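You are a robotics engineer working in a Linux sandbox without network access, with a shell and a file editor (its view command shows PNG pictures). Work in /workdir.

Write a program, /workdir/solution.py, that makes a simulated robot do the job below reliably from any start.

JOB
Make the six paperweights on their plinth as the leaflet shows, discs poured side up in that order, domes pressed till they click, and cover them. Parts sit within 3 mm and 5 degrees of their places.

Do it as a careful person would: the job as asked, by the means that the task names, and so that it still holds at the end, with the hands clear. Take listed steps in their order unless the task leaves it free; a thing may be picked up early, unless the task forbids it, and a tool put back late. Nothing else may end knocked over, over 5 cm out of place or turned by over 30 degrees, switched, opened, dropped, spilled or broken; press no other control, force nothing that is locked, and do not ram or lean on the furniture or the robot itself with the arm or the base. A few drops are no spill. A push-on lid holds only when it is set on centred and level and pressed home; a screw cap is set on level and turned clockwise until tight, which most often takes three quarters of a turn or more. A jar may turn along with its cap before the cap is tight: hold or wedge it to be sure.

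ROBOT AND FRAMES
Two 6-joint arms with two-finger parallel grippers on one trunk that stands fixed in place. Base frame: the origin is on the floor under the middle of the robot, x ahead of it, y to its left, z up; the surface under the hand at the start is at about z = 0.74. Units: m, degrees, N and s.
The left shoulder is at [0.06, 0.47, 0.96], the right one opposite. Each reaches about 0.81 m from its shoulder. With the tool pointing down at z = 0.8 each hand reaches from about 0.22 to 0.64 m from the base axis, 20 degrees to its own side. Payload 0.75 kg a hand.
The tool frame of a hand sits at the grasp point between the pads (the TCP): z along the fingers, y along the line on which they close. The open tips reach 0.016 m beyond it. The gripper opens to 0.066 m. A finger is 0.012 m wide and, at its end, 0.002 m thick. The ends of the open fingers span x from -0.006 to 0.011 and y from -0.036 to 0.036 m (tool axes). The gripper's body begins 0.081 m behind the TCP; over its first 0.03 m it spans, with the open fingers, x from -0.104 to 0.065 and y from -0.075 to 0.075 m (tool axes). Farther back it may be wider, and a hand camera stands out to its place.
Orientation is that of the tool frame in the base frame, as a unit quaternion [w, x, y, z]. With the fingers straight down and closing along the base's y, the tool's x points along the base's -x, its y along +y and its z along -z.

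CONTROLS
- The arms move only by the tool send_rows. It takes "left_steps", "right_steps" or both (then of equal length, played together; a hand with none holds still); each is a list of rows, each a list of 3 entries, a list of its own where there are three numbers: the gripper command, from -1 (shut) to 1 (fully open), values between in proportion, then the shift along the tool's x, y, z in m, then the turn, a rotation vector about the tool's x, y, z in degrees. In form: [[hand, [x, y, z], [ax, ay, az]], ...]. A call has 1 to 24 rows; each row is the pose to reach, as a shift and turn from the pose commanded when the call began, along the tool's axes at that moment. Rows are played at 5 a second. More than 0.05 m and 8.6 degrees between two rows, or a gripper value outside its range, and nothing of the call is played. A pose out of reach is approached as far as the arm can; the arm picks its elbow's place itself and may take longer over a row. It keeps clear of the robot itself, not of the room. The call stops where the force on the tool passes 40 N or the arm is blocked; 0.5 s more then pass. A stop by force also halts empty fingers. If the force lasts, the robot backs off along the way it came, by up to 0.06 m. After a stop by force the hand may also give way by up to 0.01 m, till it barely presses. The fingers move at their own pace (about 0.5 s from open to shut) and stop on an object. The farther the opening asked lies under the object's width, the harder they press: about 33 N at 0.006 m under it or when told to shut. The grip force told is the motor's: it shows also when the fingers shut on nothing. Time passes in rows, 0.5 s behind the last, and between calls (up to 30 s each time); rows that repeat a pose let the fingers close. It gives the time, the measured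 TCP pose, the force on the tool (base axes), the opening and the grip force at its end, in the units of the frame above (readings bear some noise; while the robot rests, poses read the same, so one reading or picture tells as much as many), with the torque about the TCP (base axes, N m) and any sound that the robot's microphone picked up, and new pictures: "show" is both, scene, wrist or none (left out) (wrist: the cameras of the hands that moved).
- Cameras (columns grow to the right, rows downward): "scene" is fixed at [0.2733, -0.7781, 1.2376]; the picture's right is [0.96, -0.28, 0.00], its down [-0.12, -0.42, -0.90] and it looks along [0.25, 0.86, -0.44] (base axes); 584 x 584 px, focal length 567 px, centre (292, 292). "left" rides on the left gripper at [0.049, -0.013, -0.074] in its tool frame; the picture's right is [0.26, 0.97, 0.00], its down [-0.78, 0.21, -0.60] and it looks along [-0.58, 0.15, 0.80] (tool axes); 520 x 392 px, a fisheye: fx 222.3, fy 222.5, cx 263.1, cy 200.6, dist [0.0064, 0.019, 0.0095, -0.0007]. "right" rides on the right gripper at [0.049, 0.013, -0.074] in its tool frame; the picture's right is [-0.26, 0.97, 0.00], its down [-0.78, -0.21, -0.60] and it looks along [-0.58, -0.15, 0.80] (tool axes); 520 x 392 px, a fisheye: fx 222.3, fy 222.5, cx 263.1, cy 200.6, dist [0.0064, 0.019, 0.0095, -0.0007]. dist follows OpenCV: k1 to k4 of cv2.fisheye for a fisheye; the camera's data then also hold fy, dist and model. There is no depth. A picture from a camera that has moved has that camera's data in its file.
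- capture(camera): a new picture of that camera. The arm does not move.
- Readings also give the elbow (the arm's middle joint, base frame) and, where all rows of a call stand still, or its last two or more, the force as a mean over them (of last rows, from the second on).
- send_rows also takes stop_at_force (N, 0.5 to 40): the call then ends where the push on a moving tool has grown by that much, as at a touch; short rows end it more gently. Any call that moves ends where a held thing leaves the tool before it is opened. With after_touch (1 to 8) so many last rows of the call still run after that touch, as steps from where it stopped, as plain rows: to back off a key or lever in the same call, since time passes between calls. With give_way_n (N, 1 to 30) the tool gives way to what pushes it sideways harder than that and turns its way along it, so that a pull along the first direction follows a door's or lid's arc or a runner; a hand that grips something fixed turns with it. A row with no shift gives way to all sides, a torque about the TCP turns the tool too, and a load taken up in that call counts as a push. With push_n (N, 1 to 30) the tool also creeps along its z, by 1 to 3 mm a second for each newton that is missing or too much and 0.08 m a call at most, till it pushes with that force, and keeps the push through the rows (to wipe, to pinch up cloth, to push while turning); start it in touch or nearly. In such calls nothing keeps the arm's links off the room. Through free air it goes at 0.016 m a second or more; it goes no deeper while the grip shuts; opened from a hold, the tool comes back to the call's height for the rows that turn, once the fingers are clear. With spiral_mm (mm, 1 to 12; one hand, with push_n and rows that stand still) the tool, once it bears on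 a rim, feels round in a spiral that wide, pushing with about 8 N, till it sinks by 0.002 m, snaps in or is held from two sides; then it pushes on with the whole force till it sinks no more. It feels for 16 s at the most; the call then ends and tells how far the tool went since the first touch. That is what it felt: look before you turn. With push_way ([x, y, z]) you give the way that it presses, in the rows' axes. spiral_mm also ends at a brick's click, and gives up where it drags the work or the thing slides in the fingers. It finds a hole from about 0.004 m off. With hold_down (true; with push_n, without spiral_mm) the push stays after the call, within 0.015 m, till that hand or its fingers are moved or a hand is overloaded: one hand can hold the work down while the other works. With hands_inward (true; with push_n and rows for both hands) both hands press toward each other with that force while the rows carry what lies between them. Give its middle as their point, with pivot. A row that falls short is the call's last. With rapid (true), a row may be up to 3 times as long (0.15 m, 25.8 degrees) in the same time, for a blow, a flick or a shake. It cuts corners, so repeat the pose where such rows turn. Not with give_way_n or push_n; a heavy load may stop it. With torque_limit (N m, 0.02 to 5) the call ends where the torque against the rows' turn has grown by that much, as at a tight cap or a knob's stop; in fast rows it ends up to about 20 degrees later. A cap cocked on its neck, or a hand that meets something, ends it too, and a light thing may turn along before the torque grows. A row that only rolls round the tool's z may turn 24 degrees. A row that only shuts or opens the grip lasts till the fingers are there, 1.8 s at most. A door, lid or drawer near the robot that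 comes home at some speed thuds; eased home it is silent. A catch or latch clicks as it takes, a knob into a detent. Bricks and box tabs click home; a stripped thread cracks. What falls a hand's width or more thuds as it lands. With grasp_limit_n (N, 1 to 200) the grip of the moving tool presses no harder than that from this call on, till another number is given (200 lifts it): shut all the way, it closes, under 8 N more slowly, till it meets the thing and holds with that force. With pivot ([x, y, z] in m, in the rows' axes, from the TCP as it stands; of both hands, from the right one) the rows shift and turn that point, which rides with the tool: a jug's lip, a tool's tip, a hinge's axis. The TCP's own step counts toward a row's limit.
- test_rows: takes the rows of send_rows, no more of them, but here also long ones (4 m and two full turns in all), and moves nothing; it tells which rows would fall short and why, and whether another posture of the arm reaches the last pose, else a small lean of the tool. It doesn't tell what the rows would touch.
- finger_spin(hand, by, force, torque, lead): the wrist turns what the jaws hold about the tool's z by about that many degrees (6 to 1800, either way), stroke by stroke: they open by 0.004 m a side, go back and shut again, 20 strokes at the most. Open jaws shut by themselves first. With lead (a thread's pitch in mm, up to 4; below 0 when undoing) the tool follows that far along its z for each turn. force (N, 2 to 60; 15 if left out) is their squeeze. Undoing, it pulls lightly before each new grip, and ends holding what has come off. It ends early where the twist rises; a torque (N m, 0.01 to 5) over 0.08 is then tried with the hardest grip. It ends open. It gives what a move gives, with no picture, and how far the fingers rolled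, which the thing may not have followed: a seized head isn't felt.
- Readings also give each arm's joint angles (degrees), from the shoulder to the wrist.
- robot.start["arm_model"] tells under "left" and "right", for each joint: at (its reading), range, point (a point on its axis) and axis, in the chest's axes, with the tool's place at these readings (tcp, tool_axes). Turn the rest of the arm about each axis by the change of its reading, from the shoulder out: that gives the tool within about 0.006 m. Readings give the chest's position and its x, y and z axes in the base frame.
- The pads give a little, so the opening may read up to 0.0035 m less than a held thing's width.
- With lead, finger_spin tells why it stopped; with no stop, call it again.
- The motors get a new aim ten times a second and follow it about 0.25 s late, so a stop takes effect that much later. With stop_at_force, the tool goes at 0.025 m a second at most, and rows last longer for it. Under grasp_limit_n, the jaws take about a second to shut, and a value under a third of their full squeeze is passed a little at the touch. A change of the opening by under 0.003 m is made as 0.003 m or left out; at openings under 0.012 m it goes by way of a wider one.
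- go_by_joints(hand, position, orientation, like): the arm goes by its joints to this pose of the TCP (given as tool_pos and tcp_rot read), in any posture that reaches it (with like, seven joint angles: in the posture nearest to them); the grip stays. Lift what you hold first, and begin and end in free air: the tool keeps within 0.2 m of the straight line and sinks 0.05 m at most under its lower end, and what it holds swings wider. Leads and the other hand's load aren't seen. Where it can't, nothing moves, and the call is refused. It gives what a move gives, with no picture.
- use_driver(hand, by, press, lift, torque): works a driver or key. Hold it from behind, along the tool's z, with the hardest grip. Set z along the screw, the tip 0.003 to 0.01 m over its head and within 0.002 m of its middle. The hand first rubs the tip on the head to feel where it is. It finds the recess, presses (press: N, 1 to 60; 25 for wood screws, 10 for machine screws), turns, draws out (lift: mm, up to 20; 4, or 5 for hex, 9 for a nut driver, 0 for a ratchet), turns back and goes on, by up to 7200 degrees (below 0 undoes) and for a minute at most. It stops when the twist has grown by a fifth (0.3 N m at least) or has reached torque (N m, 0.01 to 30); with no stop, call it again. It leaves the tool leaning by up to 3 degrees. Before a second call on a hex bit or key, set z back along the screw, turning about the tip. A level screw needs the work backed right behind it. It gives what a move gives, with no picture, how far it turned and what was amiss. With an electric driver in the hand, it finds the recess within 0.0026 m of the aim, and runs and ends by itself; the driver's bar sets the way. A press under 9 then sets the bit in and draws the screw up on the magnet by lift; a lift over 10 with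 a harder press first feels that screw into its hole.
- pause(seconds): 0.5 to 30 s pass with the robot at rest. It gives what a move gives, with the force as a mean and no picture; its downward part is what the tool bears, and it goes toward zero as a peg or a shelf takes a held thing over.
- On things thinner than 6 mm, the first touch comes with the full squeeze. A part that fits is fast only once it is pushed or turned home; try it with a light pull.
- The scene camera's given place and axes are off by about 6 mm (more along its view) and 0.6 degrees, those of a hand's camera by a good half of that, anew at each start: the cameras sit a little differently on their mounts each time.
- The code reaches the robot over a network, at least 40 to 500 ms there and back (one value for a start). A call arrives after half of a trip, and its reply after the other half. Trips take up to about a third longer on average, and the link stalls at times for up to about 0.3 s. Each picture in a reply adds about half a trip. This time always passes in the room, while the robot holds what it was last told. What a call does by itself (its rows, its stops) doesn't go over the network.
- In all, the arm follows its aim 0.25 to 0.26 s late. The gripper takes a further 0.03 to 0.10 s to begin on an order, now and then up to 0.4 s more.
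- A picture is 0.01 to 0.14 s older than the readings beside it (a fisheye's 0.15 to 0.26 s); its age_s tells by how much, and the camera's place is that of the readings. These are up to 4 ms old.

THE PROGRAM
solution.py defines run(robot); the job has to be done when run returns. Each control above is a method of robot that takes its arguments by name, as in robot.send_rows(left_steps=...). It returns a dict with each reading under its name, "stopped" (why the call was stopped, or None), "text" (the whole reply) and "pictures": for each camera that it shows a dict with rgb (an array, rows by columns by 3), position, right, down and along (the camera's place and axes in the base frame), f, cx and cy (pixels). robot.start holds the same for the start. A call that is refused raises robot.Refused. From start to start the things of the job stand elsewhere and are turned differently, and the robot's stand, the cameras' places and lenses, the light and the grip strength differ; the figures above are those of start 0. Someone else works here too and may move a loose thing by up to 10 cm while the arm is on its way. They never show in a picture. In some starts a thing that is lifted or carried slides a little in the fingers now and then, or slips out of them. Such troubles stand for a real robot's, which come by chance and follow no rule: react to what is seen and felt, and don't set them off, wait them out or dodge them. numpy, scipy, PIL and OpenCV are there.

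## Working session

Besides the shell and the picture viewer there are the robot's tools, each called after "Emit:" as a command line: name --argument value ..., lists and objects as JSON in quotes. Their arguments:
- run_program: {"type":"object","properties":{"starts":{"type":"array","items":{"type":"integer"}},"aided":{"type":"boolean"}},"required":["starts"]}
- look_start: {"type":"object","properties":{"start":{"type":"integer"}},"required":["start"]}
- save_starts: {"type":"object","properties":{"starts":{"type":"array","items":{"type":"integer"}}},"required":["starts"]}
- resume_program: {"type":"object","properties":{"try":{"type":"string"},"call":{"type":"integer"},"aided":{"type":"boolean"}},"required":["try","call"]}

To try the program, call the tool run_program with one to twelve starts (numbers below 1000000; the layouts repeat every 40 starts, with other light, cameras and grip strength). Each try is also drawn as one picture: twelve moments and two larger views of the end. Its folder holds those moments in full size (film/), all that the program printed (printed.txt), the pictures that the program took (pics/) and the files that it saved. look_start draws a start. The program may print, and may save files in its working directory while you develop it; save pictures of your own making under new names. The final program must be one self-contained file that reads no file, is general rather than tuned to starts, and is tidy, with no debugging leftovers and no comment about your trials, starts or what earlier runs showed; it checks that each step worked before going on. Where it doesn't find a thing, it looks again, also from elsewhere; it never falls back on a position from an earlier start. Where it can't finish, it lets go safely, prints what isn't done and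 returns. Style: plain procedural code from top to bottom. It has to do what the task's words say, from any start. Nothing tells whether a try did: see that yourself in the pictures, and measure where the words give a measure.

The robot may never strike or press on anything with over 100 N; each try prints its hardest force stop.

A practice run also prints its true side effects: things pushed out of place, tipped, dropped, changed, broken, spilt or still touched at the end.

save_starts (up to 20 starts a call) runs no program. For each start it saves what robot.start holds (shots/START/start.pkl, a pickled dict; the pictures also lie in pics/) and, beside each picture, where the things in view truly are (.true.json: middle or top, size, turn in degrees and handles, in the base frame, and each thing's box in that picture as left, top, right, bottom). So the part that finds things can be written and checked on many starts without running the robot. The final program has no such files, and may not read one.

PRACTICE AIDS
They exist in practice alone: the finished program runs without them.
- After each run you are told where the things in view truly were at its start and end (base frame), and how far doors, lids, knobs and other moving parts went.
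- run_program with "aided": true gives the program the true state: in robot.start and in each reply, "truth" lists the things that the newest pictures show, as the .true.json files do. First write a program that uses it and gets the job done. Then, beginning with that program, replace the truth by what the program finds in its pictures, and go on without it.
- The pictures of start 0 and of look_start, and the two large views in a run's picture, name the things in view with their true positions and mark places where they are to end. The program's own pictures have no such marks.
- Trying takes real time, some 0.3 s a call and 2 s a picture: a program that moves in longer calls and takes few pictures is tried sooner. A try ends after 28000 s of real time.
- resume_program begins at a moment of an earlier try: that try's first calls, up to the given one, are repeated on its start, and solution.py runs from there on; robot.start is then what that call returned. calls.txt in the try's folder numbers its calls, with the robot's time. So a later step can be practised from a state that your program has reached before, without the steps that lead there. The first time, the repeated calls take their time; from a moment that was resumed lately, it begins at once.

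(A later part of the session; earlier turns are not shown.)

```bash
cd /workdir && ls && wc -l src/*.py solution.py && cat dev/sh.py && cat runs/063_start168/log.txt | tail -60
```

```text
dev
pics
runs
shots
solution.py
src
start0
v
   171 src/a_head.py
   123 src/b_kin.py
   160 src/c_vision.py
   168 src/d_plinth.py
   154 src/e_parts.py
   203 src/f_motion.py
   131 src/g_plinth_steps.py
   457 src/h_parts_steps.py
   194 src/i_cover.py
    45 src/j_run.py
  1831 solution.py
  3637 total
# sh.py run half nc n1 n2 ... : sheet of views with their fits
exec(open('/workdir/dev/lib.py').read())
V,K=load_run(sys.argv[1]); half=int(sys.argv[2]); ims=[]
for n in map(int,sys.argv[4:]):
    fits=[]
    for k in K:
        if k['n']==n and k['tag'] in('gap','placed','hover','fit'): fits=k.get('fits') or [k['fit']]
    ims.append(overlay(get_view(V[n]),fits,S=max(1,round(170/half)) if half else 1,box=half or None,text=n))
sheet(ims,int(sys.argv[3]))
c145 v62    miss [0.10 0.02 0.08 -0.11 -0.13 0.55] [-0.07 -0.59 -0.52] (2.3 0.7 4.8)
c145 v63 closer setting [512.1 519.9 744.6] 0.25 0.0842
c146 v63    miss [-0.25 0.11 0.03 0.04 0.03 -0.21] [-0.28 1.52 -0.89] (1.2 -0.3 -7.6)
c146 v64 survey setting ((dome [499.1 372.6 742.8] 0.455) (dome [497.3 299.6 743.4] 0.427) (dome [568.1 297.6 743.3] 0.498) (setting [339.8 112.6 749.4] 0.434))
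c147 v64    miss [-0.03 -0.16 0.43 0.13 -0.23 0.04] [-0.91 -0.17 -0.77] (-12.5 12.7 -4.2)
c147 v65 survey setting ((setting [308.0 -67.4 759.8] 0.45) (setting [314.2 -4.28 758.6] 0.519) (setting [452.8 -34.2 742.5] 0.255) (setting [382.2 -0.86 746.4] 0.277))
c148 v65    miss [0.30 0.04 0.11 -0.16 -0.10 0.15] [-0.24 -2.63 -1.01] (0.3 -1.6 3.1)
c148 v66 closer setting [383.6 -7.38 741.7] 0.234 0.0661
c149 v66    miss [-0.03 -0.01 0.20 0.08 0.07 -0.09] [-0.88 0.04 -1.28] (-1.0 1.2 1.4)
c149 v67 survey setting ((setting [704.9 70.5 744.7] 0.42) (setting [459.1 -27.4 742.4] 0.254) (setting [696.4 -103.5 748.0] 0.282) (setting [781.4 76.4 748.5] 0.384) (setting [771.0 -67.0 750.2] 0.324) (setting [791.3 220.5 749.0] 0.3) (setting [736.0 -106.4 742.2] 0.388))
c150 v67    miss [-0.21 -0.11 0.27 0.33 -0.18 -0.23] [-0.35 2.07 -0.21] (-5.0 2.2 3.8)
c150 v68 closer setting [709.3 71.7 741.7] 0.502 1.2
c150 v68 SETBACK a setting is out of reach
c150 v68 ===== setting teal
c151 v68    miss [-0.02 -0.27 0.13 0.26 -0.32 -0.23] [0.64 -0.34 2.94] (21.2 -12.7 -3.4)
c151 v69 survey setting ((setting [707.2 72.0 742.2] 0.492) (setting [703.6 -91.7 744.4] 0.491) (setting [836.1 95.5 743.9] 0.304) (setting [867.3 26.4 744.8] 0.256) (setting [882.8 15.8 743.2] 0.361) (setting [772.5 -70.6 747.8] 0.332) (setting [802.4 215.1 742.3] 0.303) (setting [829.2 210.7 744.0] 0.303) (setting [912.4 -3.52 748.2] 0.303) (setting [766.7 33.9 750.1] 0.254) (setting [883.0 -74.4 746.5] 0.331) (setting [809.3 249.7 745.6] 0.33))
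c152 v69    miss [0.00 -0.03 -0.00 0.00 -0.11 -0.17] [0.41 -0.01 0.30] (14.0 -7.8 -0.8)
c152 v70 survey setting ((dome [498.0 373.4 748.3] 0.46) (dome [646.1 373.4 742.0] 0.443) (dome [495.5 300.0 756.6] 0.566) (dome [569.8 300.5 746.1] 0.434) (setting [575.8 394.4 748.2] 0.348) (setting [684.0 82.8 746.4] 0.408) (setting [350.0 97.1 747.1] 0.336))
c153 v70    miss [0.04 -0.04 -0.01 -0.13 0.31 -0.07] [-1.01 -0.04 0.24] (-21.3 9.3 -4.0)
c153 v71 survey setting ((dome [644.1 372.4 750.5] 0.481) (dome [570.9 300.1 759.6] 0.588) (dome [644.4 302.2 746.1] 0.443) (dome [583.4 404.2 739.3] 0.336) (setting [788.2 58.4 748.2] 0.379) (setting [810.6 97.5 750.1] 0.275) (setting [781.8 211.4 747.2] 0.302) (setting [810.9 125.4 753.1] 0.254) (setting [816.9 198.0 745.2] 0.287) (setting [755.9 272.1 750.0] 0.268))
c154 v71    miss [-0.01 0.19 -0.21 0.04 0.25 0.01] [0.10 -0.08 -0.52] (16.7 -4.0 -0.5)
c154 v72 survey setting ((dome [564.5 301.8 754.4] 0.508) (dome [491.9 305.9 765.2] 0.599) (dome [637.3 371.5 747.2] 0.446) (dome [493.6 373.5 760.1] 0.629) (dome [576.3 403.2 748.5] 0.428) (dome [627.7 306.7 754.7] 0.395) (setting [514.4 516.9 746.4] 0.251) (setting [611.9 555.6 745.4] 0.264))
c155 v72    miss [-0.16 -0.29 0.35 -0.18 -0.29 0.09] [-0.83 1.60 0.17] (11.0 -6.5 -0.3)
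c155 v73 survey setting ((dome [497.3 299.1 743.4] 0.43) (dome [499.2 371.5 743.0] 0.454) (setting [251.9 85.5 766.9] 0.343) (dome [568.7 297.6 743.2] 0.508) (setting [339.1 111.5 752.3] 0.512))
c156 v73    miss [-0.21 -0.26 0.64 0.07 -0.33 0.17] [-1.36 1.78 -0.96] (-13.6 12.5 -3.5)
c156 v74 survey setting ((setting [315.0 -3.22 760.4] 0.529) (setting [307.4 -68.6 758.2] 0.45) (setting [380.8 -1.97 746.9] 0.275))
c157 v74    miss [0.04 0.49 -1.04 -0.12 0.44 0.03] [1.87 -0.04 0.89] (-18.6 13.4 -4.8)
c157 v75 survey setting ((setting [707.0 70.2 741.8] 0.427) (setting [459.4 -29.5 737.7] 0.263) (setting [777.1 73.7 749.5] 0.404) (setting [789.3 220.7 750.7] 0.297) (setting [773.2 -67.5 748.5] 0.318) (setting [744.9 95.4 747.8] 0.301))
c158 v75    miss [0.28 0.08 -0.13 -0.03 -0.34 0.14] [1.48 -3.09 0.39] (1.4 -2.8 3.8)
c158 v76 closer setting [457.7 -37.4 732.4] 0.218 0.0864
c159 v76    miss [0.03 0.13 -0.05 -0.02 -0.14 0.22] [0.71 -0.18 -0.66] (7.6 -11.2 -1.1)
c159 v77 survey setting ((setting [247.0 1.11 757.8] 0.446) (setting [441.0 -35.4 739.0] 0.377) (setting [252.7 68.2 764.5] 0.476) (setting [314.6 -6.95 757.5] 0.506) (setting [244.3 -45.7 769.0] 0.448) (setting [372.9 -0.34 745.8] 0.283) (dome [497.5 291.5 747.7] 0.354))
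c160 v77    miss [0.13 0.20 -0.25 0.03 0.48 -0.19] [-0.35 -0.76 0.03] (7.1 -3.0 -1.7)
c160 v78 survey setting ((dome [490.6 369.6 744.6] 0.509) (dome [489.2 297.2 744.7] 0.497))
c161 v78    miss [-0.12 0.03 -0.24 -0.05 -0.01 0.07] [0.87 1.59 1.39] (-21.9 11.8 0.5)
c161 v79 survey setting ((setting [708.8 71.8 740.7] 0.546) (setting [892.9 25.6 750.2] 0.415) (setting [852.0 109.5 746.0] 0.417) (setting [705.9 -104.1 741.2] 0.253) (setting [827.2 56.2 748.0] 0.299) (setting [858.4 159.7 747.8] 0.301) (setting [876.9 34.0 745.7] 0.327) (setting [936.1 133.0 748.4] 0.297) (setting [774.9 -116.5 747.3] 0.298) (setting [876.1 -105.5 747.4] 0.289) (setting [758.8 42.5 747.2] 0.253) (setting [771.6 -68.5 751.5] 0.299))
c162 v79    miss [0.08 0.12 0.03 -0.00 -0.36 0.22] [0.92 -0.62 -0.94] (13.0 -7.2 -3.0)
c162 v80 survey setting ((dome [497.8 372.7 748.9] 0.484) (dome [639.9 298.8 745.7] 0.465) (dome [496.1 301.1 753.2] 0.543) (dome [642.3 371.9 744.8] 0.464) (dome [571.5 301.6 743.3] 0.424))
c163 v80    miss [0.11 0.30 -0.52 -0.09 0.55 -0.05] [-0.12 -0.94 -0.53] (-21.0 7.9 -2.2)
c163 v81 survey setting ((dome [643.0 301.5 747.4] 0.441) (dome [572.1 305.6 744.8] 0.508) (dome [644.5 374.2 745.8] 0.464) (dome [504.5 298.4 760.2] 0.496) (setting [704.6 69.2 739.8] 0.498) (dome [503.1 371.4 744.0] 0.334) (dome [582.5 404.7 737.5] 0.34) (setting [790.9 212.2 747.0] 0.328) (setting [773.1 276.3 740.2] 0.268) (setting [808.9 246.8 748.3] 0.371) (setting [824.3 265.4 743.7] 0.318))
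c164 v81    miss [0.04 0.14 0.09 0.01 -0.38 0.06] [0.65 -0.30 -1.38] (15.5 -1.7 -1.0)
c164 v82 survey setting ((dome [565.2 300.9 745.5] 0.41) (dome [636.0 299.3 745.2] 0.458) (dome [492.4 373.8 755.6] 0.594) (dome [576.6 403.7 745.6] 0.419) (dome [492.1 306.6 753.4] 0.57) (setting [512.7 514.3 748.8] 0.266) (setting [669.4 554.5 745.9] 0.269) (setting [590.2 480.4 736.7] 0.279))
c165 v82    miss [-0.11 -0.02 0.21 -0.05 -0.14 0.14] [-0.72 1.11 -0.80] (2.9 0.7 4.3)
c165 v83 closer setting [514.6 522.7 733.9] 0.263 0.49
c166 v83    miss [0.14 0.07 -0.49 -0.07 0.78 0.27] [-0.25 -1.20 1.53] (-2.5 0.3 3.3)
c166 v84 closer setting [586.7 475.9 744.0] 0.142 0.043
c167 v84    miss [-0.02 0.18 -0.20 -0.20 0.09 0.25] [0.77 0.63 -0.23] (10.5 -5.3 -0.9)
c167 v85 survey setting ((dome [500.0 299.7 740.6] 0.416) (dome [498.8 372.1 743.5] 0.427) (dome [567.1 297.5 744.6] 0.493) (dome [583.8 402.4 741.3] 0.417) (setting [466.5 182.9 745.2] 0.279))
c168 v85    miss [0.02 -0.17 0.16 0.09 -0.02 -0.03] [-0.51 -0.42 0.76] (2.4 -1.0 4.7)
c168 v86 closer setting [469.0 178.7 740.6] 0.179 0.38
c169 v86    miss [-0.05 -0.00 0.22 0.02 -0.13 -0.14] [-0.66 0.36 -1.13] (-11.9 10.1 -1.5)
c169 v87 survey setting ((setting [383.8 -0.22 743.2] 0.258))
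c170 v87    miss [0.01 0.03 -0.18 -0.07 -0.14 -0.04] [1.15 0.15 1.07] (-17.3 11.5 -0.8)
c170 v88 survey setting ((setting [706.1 69.5 744.0] 0.468) (setting [699.1 -102.4 746.0] 0.303) (setting [750.3 91.1 745.0] 0.257) (setting [746.5 7.68 744.0] 0.559) (setting [778.3 72.2 747.3] 0.4) (setting [778.0 -3.88 745.0] 0.417))
c171 v88    miss [-0.17 -0.03 0.03 0.03 -0.12 -0.07] [0.30 1.24 0.17] (8.4 -10.5 -4.1)
c171 v89 survey setting ((setting [246.9 1.73 758.8] 0.529) (setting [242.8 -50.5 777.1] 0.412) (setting [435.8 -32.2 742.8] 0.407) (setting [274.7 -64.1 770.0] 0.272))
c172 v89    miss [0.09 0.23 -0.34 -0.16 0.20 -0.06] [1.23 -0.05 0.38] (9.7 -2.2 -3.1)
c172 v90 survey setting ((setting [510.9 499.5 741.7] 0.369) (setting [480.9 543.6 746.1] 0.304) (setting [461.5 206.2 742.9] 0.258))
c173 v90    miss [0.13 -0.05 0.14 -0.27 0.06 0.45] [-0.94 0.31 -0.54] (-6.5 -0.5 -4.7)
c174 v90    miss [-0.22 0.14 -0.32 -0.13 0.12 -0.07] [1.23 -1.42 0.97] (-4.1 -0.6 0.2)
```

```bash
cd /workdir && cat src/e_parts.py
```

```text
# ---------------------------------------------------------------- finding the round parts

def colours_at(view, fit, radius, z, near_side=False):
    """The colours on a circle of a fitted part, less the picture's cast, as far as they are in view."""
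    ring = circle_edges(radius * MM, z * MM, 36)[:, :3] @ fit['rot'].T
    keep = is_free(view, ring + fit['pos'])
    if near_side:
        keep &= unit(at_height(view['pos'] - fit['pos'], 0)) @ ring.T > 0.3 * radius * MM
    return sample(view['image'], project(view, ring + fit['pos']))[0][keep] / view['cast']


def warmth(colours):
    """About 0 for steel, 0.4 for wood and 1 for brass."""
    return np.log((colours[..., 0] + 8) / (colours[..., 2] + 8))


def pattern(view, fit, radius, z):
    """How much a part's upper face varies beyond smooth shading, as a share of its brightness."""
    cells = np.stack(np.meshgrid(*[np.arange(-20, 21, 1.5)] * 2), -1).reshape(-1, 2)
    points = np.c_[cells, np.full(len(cells), z)] * MM @ fit['rot'].T + fit['pos']
    keep = (np.hypot(*cells.T) < radius) & is_free(view, points)
    if keep.sum() < 60:
        return 1.0
    colours, cells = sample(view['image'], project(view, points))[0][keep], cells[keep]
    terms = np.c_[np.ones(len(cells)), cells, cells ** 2, cells.prod(1)]
    rest = colours - terms @ np.linalg.lstsq(terms, colours, rcond=None)[0]
    return float(np.abs(rest).mean(0).max() / colours.mean())


def name_part(view, fit):
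    """What a fitted round thing is, by its colours: a setting, a dome, a disc's colour, the cover's knob, or None."""
    if fit['kind'] == 'knob':
        colours = np.vstack([colours_at(view, fit, 9, 12)] + [colours_at(view, fit, 11, z, True) for z in (3, 8)])
        fit['tone'] = np.percentile(warmth(colours), [30, 75]) if len(colours) else 0  #DBG
        return 'knob' if len(colours) > 30 and np.percentile(warmth(colours), 75) > 0.62 else None
    if fit['kind'] == 'disc':
        top = [colours_at(view, fit, radius, 7) for radius in (5, 9, 12.5)]
        colours = np.vstack(top + [colours_at(view, fit, 15, 4.5, True)])
        if len(colours) < 40:
            return None
        hue, saturation, _ = cv2.cvtColor(np.clip(colours[None], 0, 255) / 255, cv2.COLOR_RGB2HSV)[0].T
        vivid = saturation >= np.percentile(saturation, 70)
        mean = (saturation * np.exp(1j * np.radians(hue)))[vivid].mean()
        hue = np.degrees(np.angle(mean))
        fit['tone'] = (hue % 360, abs(mean))  #DBG
        brass = 36 < hue < 48 and pattern(view, fit, 10, 7) < 0.03
        return None if brass or abs(mean) < 0.2 else min(HUES, key=lambda colour: abs(wrapped(hue - HUES[colour])))
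    ring = np.vstack([colours_at(view, fit, 20, 11.5), colours_at(view, fit, 21.3, 8, True)])
    middle = np.vstack([colours_at(view, fit, r, 15) for r in (7, 13)])
    if min(len(ring), len(middle)) < 16:
        return None
    fit['tone'] = (np.percentile(warmth(ring), 70), np.median(warmth(middle)))  #DBG
    yellowness = np.percentile(1 - (ring[:, 2] + 8) / (ring[:, 1] + 8), 70)
    if yellowness > 0.33 and np.percentile(warmth(ring), 70) > np.median(warmth(middle)) + 0.33:
        return 'dome'
    return 'setting' if np.median(warmth(middle)) < 0.27 else None


def is_bare(view, fit):
    """Whether a fit's middle has the colour of the ground round it, as an empty recess has."""
    middle, ground = colours_at(view, fit, 10, 15), colours_at(view, fit, 26, 3.4)
    if min(len(middle), len(ground)) < 6:
        return False
    middle, ground = np.median(middle, 0), np.median(ground, 0)
    return abs(warmth(ground) - warmth(middle)) < 0.08 and abs(np.log(ground.mean() / middle.mean())) < 0.2


def round_spots(view, centre, radii, z):
    """The places on a level about which edges run in circles between two radii (mm), the clearest first."""
    step = 1.25 * MM
    colours, seen, cells = top_view(view, centre, (0.2, 0.2), z, step)
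    colours = cv2.GaussianBlur(colours, (0, 0), 0.8)
    slope = cv2.Sobel(colours, -1, 0, 1) / 8 + 1j * cv2.Sobel(colours, -1, 1, 0) / 8
    doubled = (slope ** 2).mean(2) / ((np.abs(slope) ** 2).mean(2) + 6) * seen
    grid = np.add.outer(np.arange(-20, 21), 1j * np.arange(-20, 21)) * step / MM
    ring = (np.abs(grid) >= radii[0]) & (np.abs(grid) <= radii[1])
    kernel = ring * np.exp(2j * np.angle(grid)) / ring.sum()
    score = sum(cv2.filter2D(np.float32(part(doubled)), -1, np.float32(part(kernel))) for part in (np.real, np.imag))
    peaks = (score == ndimage.maximum_filter(score, 25)) & (score > 0.22)
    return cells[peaks][np.argsort(-score[peaks])[:20]]


def fit_tipped(view, level, place):
    """Fit a part anew as if it leant on something, to any side, with its rim where a level fit has it."""
    fits, rim = [], RIMS[level['kind']][2]
    for tilt, side in [(18, side) for side in range(0, 360, 60)] + [(40, side) for side in range(0, 360, 45)]:
        rot, tilts = turn(np.radians(tilt) * yawed(side)[:, 0]), spread_of([7, 7, 0], [0, 0, 0])
        tilts[:, 3:] = np.cross(rim * rot[:, 2], tilts[:, :3])
        pos = level['pos'] + rim * (UP - rot[:, 2])
        fits.append(fit_part(view, level['kind'], pos, rot, np.vstack([tilts, place]), tries=12000))
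    return fits


def busyness(view, fit):
    """How mottled the ground round a fitted part is, from 0 to 1. On a mottled ground, any model finds edges."""
    ring = circle_edges(WIDTH[fit['kind']] / 2 + 8 * MM, 0, 40)[:, :3] + fit['pos']
    colours = sample(view['image'], project(view, ring))[0][is_free(view, ring) & in_sight(view, ring, [fit])]
    steps = np.abs(np.diff(np.log(colours + 8), axis=0)).max(1)
    return float(np.clip((np.median(steps) - 0.07) / 0.07, 0, 1)) if len(steps) > 8 else 0.0


def measure_part(view, kind, pos, rot, doubt, tries=6000, slack=2.5, thorough=False, upturned=False):
    """Fit and name a part, level if that explains the picture, or else tilted. Its place is least sure along doubt."""
    shape = 'upturned ' * upturned + kind
    place = np.vstack([spread_of([0, 0, 0], [slack, slack, 1.5]), np.r_[0, 0, 0, doubt]])
    level = fit_part(view, shape, pos, np.eye(3), np.vstack([spread_of([1, 1, 0], [0, 0, 0]), place]), tries=tries)
    tilted = [fit_part(view, shape, pos, rot, np.vstack([spread_of([12, 12, 0], [0, 0, 0]), place]), tries=2 * tries)]
    if thorough and max(level['quality'], tilted[0]['quality'] * (tilt_of(rot) > STEEP)) < CLEAR[kind] + 0.12:
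        tilted += fit_tipped(view, level, place)
    fit = max(tilted, key=lambda fit: fit['quality'])
    margin = 0.04 + 0.001 * tilt_of(fit['rot']) * (kind == 'disc')          # a disc's swirls pass for edges
    fit = dict(fit if fit['quality'] > level['quality'] + margin else level, kind=kind, upturned=upturned)
    return dict(fit, name=name_part(view, fit), quality=fit['quality'] - 0.2 * busyness(view, fit),
                bare=kind == 'setting' and is_bare(view, fit), doubt=unit(fit['pos'] - view['pos']) * np.linalg.norm(doubt))


def inspect_part(view, kind, pos, rot, doubt):
    """Measure a part from close by and tell which side is up: a disc's and a setting's undersides are plain."""
    fit = measure_part(view, kind, pos, rot, doubt, 30000, 3.3, thorough=True)
    fit['pattern'] = pattern(view, fit, 12, 7)  #DBG
    if kind == 'knob' or kind == 'disc' and pattern(view, fit, 12, 7) > 0.04:
        return fit
    other = measure_part(view, kind, fit['pos'], np.eye(3), 6 * MM * unit(doubt), 15000, upturned=True)
    fit['pattern'] = other['pattern'] = (fit['pattern'], pattern(view, other, 17, 11.7), fit['quality'], other['quality'])  #DBG
    if kind == 'setting':
        plain = pattern(view, other, 17, 11.7) < 0.035
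        return other if plain and other['quality'] > max(fit['quality'] + 0.1, 0.58) else fit
    return other if kind == 'disc' or other['quality'] > fit['quality'] - 0.03 else fit


def is_clear(fit, margin=0.0):
    """Whether a fit shows a part of its kind clearly enough to believe it."""
    named = fit['name'] in HUES if fit['kind'] == 'disc' else fit['name'] == fit['kind']
    return named and fit['count'] > 30 and fit['quality'] > CLEAR[fit['kind']] + margin


def is_on(plinth, point, margin=0.0):
    return (np.abs((point - plinth[0]) @ plinth[1])[:2] < PLINTH_HALF + margin).all()


def find_parts(view, centre, kind, plinth):
    """Fit a part of a kind to every round thing that a picture shows about a place."""
    *radii, rim, level = RIMS[kind]
    fits = []
    for spot in round_spots(view, centre, radii, level):
        sight = unit(spot - view['pos'])
        raised = spot + sight * (0.012 if kind == 'knob' else 0.009 + rim) / sight[2]
        pos = (raised if is_on(plinth, raised) else spot) - rim * UP
        doubt, tries, slack = (10, 9000, 4.0) if kind == 'knob' else (7, 3000, 2.5)
        fits.append(measure_part(view, kind, pos, np.eye(3), doubt * MM * sight, tries, slack))
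    fits = [fit for fit in fits if fit['name'] and fit['count'] > 30]
    return [fit for fit in fits if not (fit['bare'] and is_on(plinth, fit['pos']))]
```

```bash
cd /workdir && cat src/h_parts_steps.py
```

```text
# ---------------------------------------------------------------- steps 2 to 4: taking a part

def is_placed(arm, job, fit):
    """Whether a fit lies where a part of its name has been put already."""
    return any(flat_distance(fit['pos'], seat_of(arm, job, fit['kind'], colour)) < 0.02
               for colour, kinds in job['made'].items() if fit['kind'] in kinds and fit['name'] in kinds + [colour])


def is_loose(arm, job, fit, name):
    """Whether a fit from close by shows a part with this name that has no place yet.

    Faint edges will do, but not on the plinth's rim, whose speckles can look like a part.
    """
    on_plate = is_on(arm['plinth'], fit['pos'], -0.03)
    on_rim = is_on(arm['plinth'], fit['pos'], 0.015) and not on_plate
    margin = {'setting': 0.07, 'disc': -0.04}.get(fit['kind'], 0) if on_rim else -0.07
    empty = fit['pos'][2] < TABLE_Z + KNOB_Z * (name == 'knob') - 0.018 or on_plate and fit['bare']
    return fit['name'] == name and is_clear(fit, margin) and not empty and not is_placed(arm, job, fit)


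def pick_out(robot, arm, job, kind, name, view, spot, start):
    """Of the parts that a picture shows about a spot, the one with this name that is best taken next, or None.

    That is a clear one near start. A faint one gets a closer look; places that misled before count against it.
    """
    fits = find_parts(view, (spot + 0.04 * outward(arm, spot))[:2], kind, arm['plinth'])
    note('survey', name, [(p['name'], p['pos'] / MM, p['quality']) for p in fits if p['quality'] > 0.25])  #DBG
    options = []
    for fit in fits:
        pos, quality = fit['pos'], min(fit['quality'], CLEAR[kind] + 0.08)
        misses = 2 * is_placed(arm, job, fit) + sum(flat_distance(pos, other) < 0.015 for other in job['mistaken'])
        near = flat_distance(pos, arm['base']) < 0.76 and flat_distance(pos, spot) < (0.22 if kind == 'knob' else 0.16)
        if fit['name'] == name and near and misses < 2 and quality > CLEAR[kind] - 0.12:
            distance = 0 if kind == 'disc' else flat_distance(pos, start)
            options.append((misses + (not is_clear(fit)) + 3 * distance - 2 * quality, fit))
    for _, part in sorted(options, key=lambda option: option[0])[:3]:
        seen_at = part['pos']
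        if part['quality'] < CLEAR[kind] + 0.06 or is_on(arm['plinth'], seen_at, 0.015):
            view = look_at(robot, arm, seen_at, 0.17, lean=8.0)
            part = inspect_part(view, kind, seen_at, np.eye(3), 1.5 * part['doubt'])
            note('closer', part['name'], part['pos'] / MM, part['quality'], tilt_of(part['rot']))  #DBG
        if is_loose(arm, job, part, name):
            around = [fit['pos'] for fit in fits
                      if fit['quality'] > 0.3 and flat_distance(fit['pos'], part['pos']) > 0.025]
            return dict(part, rot=part['rot'] if tilt_of(part['rot']) > 15 else np.eye(3), around=around)
        job['mistaken'].append(seen_at)
    return None


def find_part(robot, arm, job, kind, name):
    """Look for a loose part: where it was last seen, then all over this arm's side, then again from other angles."""
    level, lost = RIMS[kind][3] - 0.01, job.pop('last seen', None)
    spots = [np.array([x, np.sign(arm['base'][1]) * y, level]) for x, y in SEARCH_SPOTS[kind] + WIDER_SEARCH]
    for distance, roll in ((0.26, 0.0), (0.21, 35.0)):
        if lost is not None:
            view = look_at(robot, arm, at_height(lost, level), distance, 4.0, roll, ahead=8.0)
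            part = pick_out(robot, arm, job, kind, name, view, lost, lost)
            if part:
                return part
        for spot in spots:
            view = look_at(robot, arm, spot, distance, 8.0, roll, ahead=0.0)
            part = pick_out(robot, arm, job, kind, name, view, spot, arm['base'])
            if part:
                return part
        job['mistaken'].clear()
    raise Failed(f'no loose {name} {"disc " * (kind == "disc")}was found')


def grasp_position(part, rot):
    """Where the tool has to be, in this rotation, for its fingertips to stand at their height beside a part."""
    slant, deeper = np.radians(tilt_of(-part['rot'].T @ rot)), np.clip(0.2 * (tilt_of(part['rot']) - STEEP), 0, 4)
    height = TIP_HEIGHT[part['kind']] + (3.5 * np.cos(slant) + 4.5 * np.sin(slant) - deeper) * MM
    return at_height(part['pos'], max(part['pos'][2], TABLE_Z - MM)) + part['rot'][:, 2] * height - rot @ PADS


def choose_grasp(arm, part, around, wanted_lean):
    """The tool's pose for taking a part: clear of its neighbours, near a wanted lean and, if it can be, square.

    The cover's knob is taken without a roll, since a sideways lean could put the plinth out of reach,
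    and well short of a straight arm, which cannot draw in such a load.
    """
    axis, most = part['rot'][:, 2], STEEP / max(STEEP, tilt_of(part['rot']))
    rolls, spare = ([0], 20 * MM) if part['kind'] == 'knob' else (range(-90, 91, 15), MM)
    for share, pitch in ((1.0, 18.0), (0.6, 13.0), (0.2, 13.0)):
        tilt, options = turn(-share * most * turn_of(levelling(axis))), []
        for roll in rolls:
            for lean in range(-20, 65, 2):
                rot = tilt @ gripping(arm, part['pos'], roll, lean)
                pos = grasp_position(part, rot)
                tips = [pos + rot @ [PAD_X, side * (WIDTH[part['kind']] / 2 + 10 * MM), TIP] for side in (-1, 1)]
                if can_reach(arm, pos + spare * outward(arm, pos), rot, pitch):
                    crowding = sum(max(0, 0.033 - flat_distance(tip, other)) for tip in tips for other in around) / MM
                    banking = (abs(tips[0][2] - tips[1][2]) + abs((tips[0] - tips[1]) @ axis)) / MM
                    cost = abs(lean - wanted_lean) + 0.06 * abs(roll) + 3 * crowding + 1.5 * banking
                    options.append((cost, pos, rot))
        if options:
            return min(options, key=lambda option: option[0])[1:]
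    raise Setback(f'a {part["kind"]} is out of reach')


def neighbours(arm, job, part):
    """The middles of what may be in the fingers' way: other parts, the plinth's sides, and what they met before."""
    pos, rot = arm['plinth']
    places = [other['pos'] for other in parts_on(pos, rot, job['made']) if other['kind'] == 'setting'
              and flat_distance(other['pos'], part['pos']) > 0.012]
    if part['pos'][2] < PLATE_Z - 9 * MM:
        places += list(pos + box_edges(PLINTH_HALF - 0.012, 0, (9, 6))[:, :3] @ rot.T)
    return places + part.get('around', []) + job['in the way']


def grip_part(robot, arm, job, part, rot):
    """Go down beside a part with the fingers just clear of it, and shut them on it."""
    kind, above, pos = part['kind'], tool_pose(arm)[0], grasp_position(part, rot)
    move(robot, arm, [(pos + 9 * MM * part['rot'][:, 2], rot)], grip_for(WIDTH[kind] + 14 * MM), stride=0.012)
    settle(robot, arm, np.zeros(3), pos, (2.0, 2.5, 1.0 if kind == 'disc' else 1.5))
    if tool_pose(arm)[0][2] > pos[2] + 2.8 * MM:
        ease(robot, arm, np.zeros(3), pos)
    if tool_pose(arm)[0][2] > pos[2] + 2.8 * MM:
        job['in the way'] += [pos + rot @ [PAD_X, side * (WIDTH[kind] / 2 + 20 * MM), TIP] for side in (-1, 1)]
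        move(robot, arm, [(above, rot)], stride=0.012)
        raise Setback(f'the fingers do not get down beside the {kind}')
    set_opening(robot, arm, 0.0)
    now, axes = tool_pose(arm)
    note('shut', axes.T @ (now - pos) / MM, arm['opening'] / MM, 'plan', axes.T @ (part['pos'] - now) / MM)  #DBG
    if not -4.5 * MM < arm['opening'] - WIDTH[kind] < 2 * MM:
        set_opening(robot, arm, min(max(arm['opening'], WIDTH[kind]) + 10 * MM, FULL_OPENING))
        move(robot, arm, [(above, rot)], stride=0.012)
        raise Setback(f'the {kind} was not gripped')
    place, axis = np.array([part['pos'] - now, part['rot'][:, 2]]) @ axes * [1, 0, 1]    # the pads centre and square it
    arm['held'] = dict(kind=kind, pos=place, rot=turn([0, np.arctan2(axis[0], axis[2]), 0]), width=arm['opening'],
                       upturned=part['upturned'])
    arm['clicked'] = False


def take(robot, arm, job, part, wanted_lean):
    """Measure a part from close by and grip it by its sides."""
    kind, name, around = part['kind'], part['name'], neighbours(arm, job, part)
    job['mistaken'].append(part['pos'])                # till the part is in the hand
    for _ in range(4):
        job['last seen'] = job['mistaken'][-1] = part['pos']
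        pos, rot = choose_grasp(arm, part, around, wanted_lean)
        above = within_reach(arm, pos + 0.03 * part['rot'][:, 2], rot)
        view = view_of(robot, arm, travel(robot, arm, above, rot, 1.0, look=True))
        fit = inspect_part(view, kind, part['pos'], part['rot'], part['doubt'])
        note('hover', fit['name'], 'UPTURNED' * int(fit['upturned']), fit['quality'], fit['count'], (fit['pos'] - part['pos']) / MM, fit['pos'] / MM, 'tilt', tilt_of(fit['rot']), attitude(arm, pos, rot), fit['pattern'])  #DBG
        keep('hover', fit=fit)  #DBG
        if not is_loose(arm, job, fit, name):
            raise Setback(f'the {kind} is not where it was seen')
        fit['rot'] = fit['rot'] if tilt_of(fit['rot']) > 5 else np.eye(3)
        shift, tilt = fit['pos'] - part['pos'], tilt_of(part['rot'].T @ fit['rot'])
        part = dict(fit, doubt=fit['doubt'] / 2)
        if np.hypot(*shift[:2]) < 6 * MM and abs(shift[2]) < 12 * MM and tilt < 5:
            break
    grip_part(robot, arm, job, part, rot)
    job['mistaken'].pop()
    if tilt_of(part['rot']) > STEEP + 5 and kind != 'knob':
        raise BadGrip(f'the {kind} was taken aslant')


def held_pose(arm):
    pos, rot = tool_pose(arm)
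    return pos + rot @ arm['held']['pos'], rot @ arm['held']['rot']


def let_go(robot, arm):
    """Open the fingers, no farther than needed, and draw them clear."""
    opening = min(arm['opening'] + (4 if arm['held']['kind'] == 'disc' else 10) * MM, FULL_OPENING)
    arm['held'] = None
    set_opening(robot, arm, opening)
    pos, rot = tool_pose(arm)
    move(robot, arm, [(within_reach(arm, pos + 0.02 * UP, rot), rot)], stride=0.01)


def put_aside(robot, arm, job, y=0.32):
    """Set the held part down on the bare table near the arm, from where it can be taken with a better grip."""
    held = arm['held']
    spot = np.array([0.32, np.sign(arm['base'][1]) * y, TABLE_Z + held['upturned'] * TURNING[held['kind']][0] * MM])
    options = [gripping(arm, spot, 0, lean) for lean in range(-10, 30)]
    rot = min((rot for rot in options if can_reach(arm, spot + 0.02 * UP, rot, 17.0)),
              key=lambda rot: tilt_of(rot @ held['rot']))
    rim = WIDTH[held['kind']] / 2 * np.sin(np.radians(tilt_of(rot @ held['rot'])))
    pos = spot + rim * UP - rot @ held['pos']
    travel(robot, arm, pos + 0.012 * UP, rot)
    ease(robot, arm, np.zeros(3), pos - MM * UP, push=0 * UP)
    relax(robot, arm)
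    job['last seen'] = spot
    let_go(robot, arm)


def turn_over(robot, arm, job, name):
    """Turn the held part right side up: take it anew leaning far back, and roll it onto the table leaning forward."""
    kind, side = arm['held']['kind'], np.sign(arm['base'][1])
    put_aside(robot, arm, job)
    part = dict(kind=kind, pos=job['last seen'], rot=np.eye(3))
    rot = gripping(arm, part['pos'], -90 * side - bearing(arm, part['pos']), TURNING[kind][1])
    view = view_of(robot, arm, travel(robot, arm, grasp_position(part, rot) + 0.03 * UP, rot, 1.0, look=True))
    part = measure_part(view, kind, part['pos'], np.eye(3), 1.5 * MM * UP, 30000, 5.0, upturned=True)
    note('steep', part['name'], part['quality'], part['count'], part['pos'] / MM)  #DBG
    keep('hover', fit=part)  #DBG
    if not is_loose(arm, job, part, name):
        raise Setback(f'the {kind} is not where it was put')
    grip_part(robot, arm, job, dict(part, rot=np.eye(3)), rot)

    spot = np.array([0.35, 0.2 * side, TABLE_Z + WIDTH[kind] / 2])
    upright, rot, inward = gripping(arm, spot), gripping(arm, spot, 0, TURNING[kind][2]), -outward(arm, spot)
    pos = spot - rot @ PADS
    travel(robot, arm, pos + 0.08 * UP, upright)
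    swing(robot, arm, pos + 0.08 * UP, rot, -60)
    arm['held'], job['last seen'] = None, spot + 0.04 * inward
    move(robot, arm, [(pos + 6 * MM * UP, rot)], stride=0.015, push=0 * UP)
    play(robot, arm, [arm['aim']] * 3, grasp_limit_n=5)
    for draw, sink in ((15, 4), (30, 7), (45, 9)):
        move(robot, arm, [(pos + (draw * inward - sink * UP) * MM, rot)] * 2, stride=0.005, push=inward)
        note('roll', (tool_pose(arm)[0] - pos) @ yawed(bearing(arm, spot)) / MM, arm['opening'] / MM)  #DBG
    set_opening(robot, arm, WIDTH[kind] + 16 * MM, grasp_limit_n=200)
    move(robot, arm, [(pos + 0.08 * UP + 0.04 * inward, rot)], push=0 * UP)
    swing(robot, arm, pos + 0.08 * UP, upright, 40)


# ---------------------------------------------------------------- steps 2 to 4: placing it

def seat_of(arm, job, kind, colour):
    """Where the middle of a part's underside belongs."""
    pos, rot = arm['plinth']
    return pos + rot @ job['feet'].get(colour, slot_centre(colour)) + (SEAT_HEIGHT[kind] - RECESS_DEPTH) * UP


def refit_plinth(view, arm, made):
    """Correct the plinth's pose, as this arm knows it, by a picture from close by."""
    fit = fit_plinth(view, *arm['plinth'], spread_of([0.5, 0.5, 0.8], [2.5, 2.5, 1.5]), made)
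    note('   plinth', fit['quality'], fit['count'], (fit['pos'] - arm['plinth'][0]) / MM, 'tilt', tilt_of(fit['rot']))  #DBG
    DBG['plinth'] = fit  #DBG
    if fit['quality'] < 0.37 or fit['count'] < 30:
        raise PlinthMoved('the plinth is not where it was seen')
    arm['plinth'] = (fit['pos'], fit['rot'])


def fit_foot(view, arm, job, kind, colour):
    """Measure where in its recess a setting stands, be it empty or filled."""
    pos, rot = arm['plinth']
    others = [part for part in parts_on(pos, rot, job['made']) if part['colour'] != colour]
    foot = pos + rot @ slot_centre(colour) - RECESS_DEPTH * UP
    fit = fit_part(view, kind, foot, rot, spread_of([0, 0, 0], [1.2, 1.2, 0]), others, RECESS_DEPTH)
    job['feet'][colour] = at_height(rot.T @ (fit['pos'] - pos), 0)
    note('   foot', fit['quality'], fit['count'], (fit['pos'] - foot) / MM)  #DBG


def sight_seat(robot, arm, job, colour, reply):
    """Measure in one picture how the part sits in the fingers and where the plinth is. Gives the part's seat."""
    view, kind = view_of(robot, arm, reply), arm['held']['kind']
    pos, rot = view['tool_pos'], view['tool_rot']
    fit = fit_part(view, kind, *held_pose(arm), spread_of([1, 5, 0], [2, 0.7, 2], rot), masked=False)
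    if fit['quality'] < CLEAR[kind] + 0.05:
        slid = fit_part(view, kind, *held_pose(arm), spread_of([2, 15, 0], [4, 1, 4], rot), tries=24000, masked=False)
        fit = slid if slid['quality'] > fit['quality'] + 0.02 else fit
    note('   held', fit['quality'], fit['count'], rot.T @ (fit['pos'] - pos) / MM, 'tilt', np.degrees(turn_of(levelling(fit['rot'][:, 2]))) @ rot)  #DBG
    arm['held'].update(pos=rot.T @ (fit['pos'] - pos), rot=rot.T @ fit['rot'])
    view['free'] = free_pixels(view, arm['held'])
    refit_plinth(view, arm, job['made'])
    if kind == 'disc':
        fit_foot(view, arm, job, 'setting', colour)
    note('gap', kind, colour, (fit['pos'] - seat_of(arm, job, kind, colour)) @ yawed(bearing(arm, fit['pos'])) / MM)  #DBG
    keep('gap', fits=[fit, DBG['plinth']])  #DBG
    return seat_of(arm, job, kind, colour)


def carrying_pose(arm, point, tipping):
    """The tool's pose that holds the middle of the part's underside at a point, its near edge tipped down."""
    rot = gripping(arm, point)
    level = levelling(rot @ arm['held']['rot'][:, 2]) @ rot
    rot = turn(np.radians(tipping) * np.cross(outward(arm, point), UP)) @ level
    return point - rot @ arm['held']['pos'], rot


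def choose_tipping(arm, seat):
    """Whether the held part's near or far edge goes first: the one that leaves the hand leaning just a little."""
    options = []
    for tipping in (TIPPING, -TIPPING):
        pos, rot = carrying_pose(arm, seat + 0.02 * UP, tipping)
        if can_reach(arm, pos, rot, 17.0) and can_reach(arm, pos - 0.02 * UP, rot, 17.0) and tilt_of(-rot) < 23:
            options.append((abs(attitude(arm, pos, rot)[1] - 7), tipping))
    if not options:
        raise BadGrip(f'the {arm["held"]["kind"]} needs another grip')
    return min(options)[1]


def insert(robot, arm, job, colour):
    """Land the tipped part a little off its seat, and slide it till its low edge meets the seat's wall."""
    kind = arm['held']['kind']
    mouth = MOUTH_HEIGHT[kind] - SEAT_HEIGHT[kind]
    seat = seat_of(arm, job, kind, colour)
    for _ in range(3):
        tipping = choose_tipping(arm, seat)
        way = outward(arm, seat) * np.sign(tipping) * (1 if kind == 'dome' else -1)
        above = carrying_pose(arm, seat - 3 * MM * way + (mouth + 22 * MM) * UP, tipping)
        reply = travel(robot, arm, *above, look=True)
        seat = sight_seat(robot, arm, job, colour, reply)
        if choose_tipping(arm, seat) != tipping:
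            continue
        start = seat - 3 * MM * way + (mouth + 8 * MM) * UP
        move(robot, arm, [carrying_pose(arm, start, tipping)], stride=0.006)
        settle(robot, arm, arm['held']['pos'], start, (2.0, 1.2, 3.0))
        note('start', tipping, attitude(arm, *tool_pose(arm)), (held_pose(arm)[0] - seat) @ yawed(bearing(arm, seat)) / MM)  #DBG
        landed = at_height(start, seat[2] + mouth - min(3, STROKES[kind][0][1]) * MM)
        ease(robot, arm, arm['held']['pos'], landed, push=0 * UP)
        for slide, sink in STROKES[kind]:
            ease(robot, arm, arm['held']['pos'], seat + slide * MM * way + (mouth - sink * MM) * UP, push=0 * UP)
            seat = sight_seat(robot, arm, job, colour, relax(robot, arm, look=True))
            pos, rot = held_pose(arm)
            along, middle = (pos - seat) @ way, seat[2] + mouth - pos[2]
            edge = middle + WIDTH[kind] / 2 * np.sin(np.radians(tilt_of(rot)))
            depth, (least_depth, least_along, slack) = middle if kind == 'dome' else edge, np.array(READY[kind]) * MM
            note('stroke', slide, 'along', (pos - seat) @ way / MM, 'off', flat_distance(pos, seat) / MM, 'depth', depth / MM, 'tilt', tilt_of(rot))  #DBG
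            if depth < -5 * MM:
                raise Blocked(f'something lies in the place of the {kind}')
            if depth > least_depth and along > least_along and flat_distance(pos, seat) < slack:
                return
            if along > (slack if edge > 3.5 * MM else 2.5 * MM):
                break
    raise BadGrip(f'the {kind} does not go in')


def look_at_seat(robot, arm, job, kind, colour, roll):
    """Fit the part at a seat from a little aside. Gives the fit, and whether it sits level and at its depth."""
    seat = seat_of(arm, job, kind, colour)
    pos = seat + 0.062 * UP + 0.012 * outward(arm, seat)
    rot = pointing_down(arm, seat, roll, max(14, least_lean(arm, pos, roll)))
    view = view_of(robot, arm, travel(robot, arm, pos, rot, 1.0, look=True))
    made = dict(job['made'], **{colour: job['made'].get(colour, []) + [kind]})
    refit_plinth(view, arm, made)
    seat, rot = seat_of(arm, job, kind, colour), arm['plinth'][1]
    others = [part for part in parts_on(*arm['plinth'], made) if part['colour'] != colour]
    above, margin, aside, height, tilt = SEATED[kind]
    level = fit_part(view, kind, seat, rot, spread_of([0, 0, 0], [1.2, 1.2, 0.5]), others, above * MM)
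    free = fit_part(view, kind, seat + 3 * MM * UP, rot, spread_of([7, 7, 0], [3, 3, 3]), others, above * MM, 24000)
    fit = level if level['quality'] > max(free['quality'] - margin, CLEAR[kind]) else free
    fit.update(name=name_part(view, fit), doubt=2 * MM * unit(seat - view['pos']))
    seated = (is_clear(fit) and flat_distance(fit['pos'], seat) < aside * MM
              and fit['pos'][2] - seat[2] < height * MM and tilt_of(rot.T @ fit['rot']) < tilt)
    if kind == 'setting' and not seated and is_bare(view, fit):
        fit['name'] = None
    note('placed', seated, kind, colour, fit['name'], *[(f['quality'], f['count'], rot.T @ (f['pos'] - seat) / MM, tilt_of(rot.T @ f['rot'])) for f in (level, free)])  #DBG
    keep('placed', fits=[fit, DBG['plinth']])  #DBG
    if seated and kind != 'dome':
        fit_foot(view, arm, job, 'filled' if kind == 'disc' else kind, colour)
    return fit, seated


def touch_top(robot, arm, top):
    """Bring the shut fingertips down on a point."""
    rot = pointing_down(arm, top, 0, least_lean(arm, top + TIP * UP) + 3)
    move(robot, arm, [(top + 11.5 * MM * UP - rot @ FINGERTIPS, rot)], -1.0, stride=0.008)
    settle(robot, arm, FINGERTIPS, top + 6.5 * MM * UP, (1.5, 1.5, 3.0))
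    return ease(robot, arm, FINGERTIPS, top - 1.5 * MM * UP, push=0 * UP)


def press_dome(robot, arm, dome):
    """Press on a dome's top, harder by steps, till it clicks."""
    reply = touch_top(robot, arm, dome['pos'] + 22 * MM * dome['rot'][:, 2])
    for force in (6, 11, 16, 20, 24, 27):
        if arm['clicked'] or reply['stopped']:
            break
        reply = follow(robot, arm, [arm['joints']] * 4, push=-force * UP)
        note('press', force, (tool_pose(arm)[0] + tool_pose(arm)[1] @ FINGERTIPS - dome['pos']) @ yawed(bearing(arm, dome['pos'])) / MM, reply[arm['name'] + '_contact_force'])  #DBG
    follow(robot, arm, [arm['joints']] * 3, push=0 * UP)


def nudge_disc(robot, arm, disc, colour):
    """Slide a disc that has caught on its setting's rim toward the middle of the recess, with the fingertips on it."""
    pos, rot = arm['plinth']
    top = disc['pos'] + 7 * MM * disc['rot'][:, 2]
    shift = at_height(pos + rot @ slot_centre(colour) - disc['pos'], 0)
    touch_top(robot, arm, top)
    start = tool_pose(arm)[0]
    for beyond in (2, 5, 8):
        ease(robot, arm, FINGERTIPS, top + shift + beyond * MM * unit(shift) - 2 * MM * UP, push=0.5 * unit(shift))
        note('nudge', shift / MM, (tool_pose(arm)[0] - start) / MM, (tool_pose(arm)[0] + tool_pose(arm)[1] @ FINGERTIPS - top) / MM)  #DBG
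        if (tool_pose(arm)[0] - start - shift) @ unit(shift) > 0:
            break
    relax(robot, arm)


def finish_part(robot, arm, job, kind, colour):
    """See from several sides that a part sits in its place; press a dome home, and free a disc that has caught.

    Gives whether that is done, and else the part if it lies close by.
    """
    name = colour if kind == 'disc' else kind
    for looks, roll in enumerate((0, 30, -30, 0, 30, -30)):
        fit, seated = look_at_seat(robot, arm, job, kind, colour, roll)
        found = is_clear(fit) and fit['name'] == name
        if found and seated and kind == 'dome' and not arm['clicked']:
            press_dome(robot, arm, fit)
        if found and seated and (kind != 'dome' or arm['clicked']):
            return True, None
        if found and kind == 'disc' and looks > 0:
            nudge_disc(robot, arm, fit, colour)
        elif looks > 1 and seated and kind == 'disc' and is_clear(fit, 0.18):
            raise Failed(f'a {fit["name"]} disc lies in the place of the {colour} one')
        elif looks > 1:
            break
    return False, fit if found and kind != 'disc' else None


def add_part(robot, arm, job, kind, colour):
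    """Fetch a part and put it in its place. After a setback, go on from how things stand, and vary the grip's lean."""
    name = colour if kind == 'disc' else kind
    job['mistaken'], job['in the way'], trouble, at_seat, stray = [], [], None, False, None
    for attempt in range(14):
        note('=====', kind, colour)  #DBG
        keep('state', job=job, kind=kind, colour=colour, call=DBG['call'])  #DBG
        try:
            if isinstance(trouble, PlinthMoved):
                follow_plinth(robot, arm, job)
            if isinstance(trouble, BadGrip):
                at_seat = isinstance(trouble, Blocked)
                put_aside(robot, arm, job, 0.25 if at_seat else 0.32)
            seat, trouble = seat_of(arm, job, kind, colour), None
            if stray or arm['held'] or not at_seat:
                if not arm['held']:
                    part, stray = stray or find_part(robot, arm, job, kind, name), None
                    take(robot, arm, job, part, max(0, least_lean(arm, seat + 0.015 * UP) - 6) + attempt // 2 % 3 * 3)
                at_seat = False
                if arm['held']['upturned']:
                    turn_over(robot, arm, job, name)
                    continue
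                insert(robot, arm, job, colour)
                at_seat = True
                let_go(robot, arm)
            done, stray = finish_part(robot, arm, job, kind, colour)
            if done:
                job['made'].setdefault(colour, []).append(kind)
                job.pop('last seen', None)
                return
            job['last seen'], at_seat = seat, bool(stray)
        except Slipped as slip:
            note('SLIP', tool_pose(arm)[0] / MM)  #DBG
            trouble, job['last seen'] = slip, tool_pose(arm)[0]
            at_seat = flat_distance(job['last seen'], seat_of(arm, job, kind, colour)) < 0.02
        except Setback as setback:
            note('SETBACK', setback)  #DBG
            trouble = setback
    raise Failed(f'the {kind} of the {colour} paperweight could not be placed')


def follow_plinth(robot, arm, job):
    """Find the plinth anew, and draw it back if it has left the place that both hands reach."""
    if holds_cover(arm):
        set_cover_aside(robot, arm, job)
    find_plinth(robot, arm, job)
    arm['plinth'] = job['plinth']
    if flat_distance(job['plinth'][0], plinth_goal(*job['plinth'])) > 0.025:
        if arm['held']:
            put_aside(robot, arm, job)
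        bring_plinth(robot, job)
```

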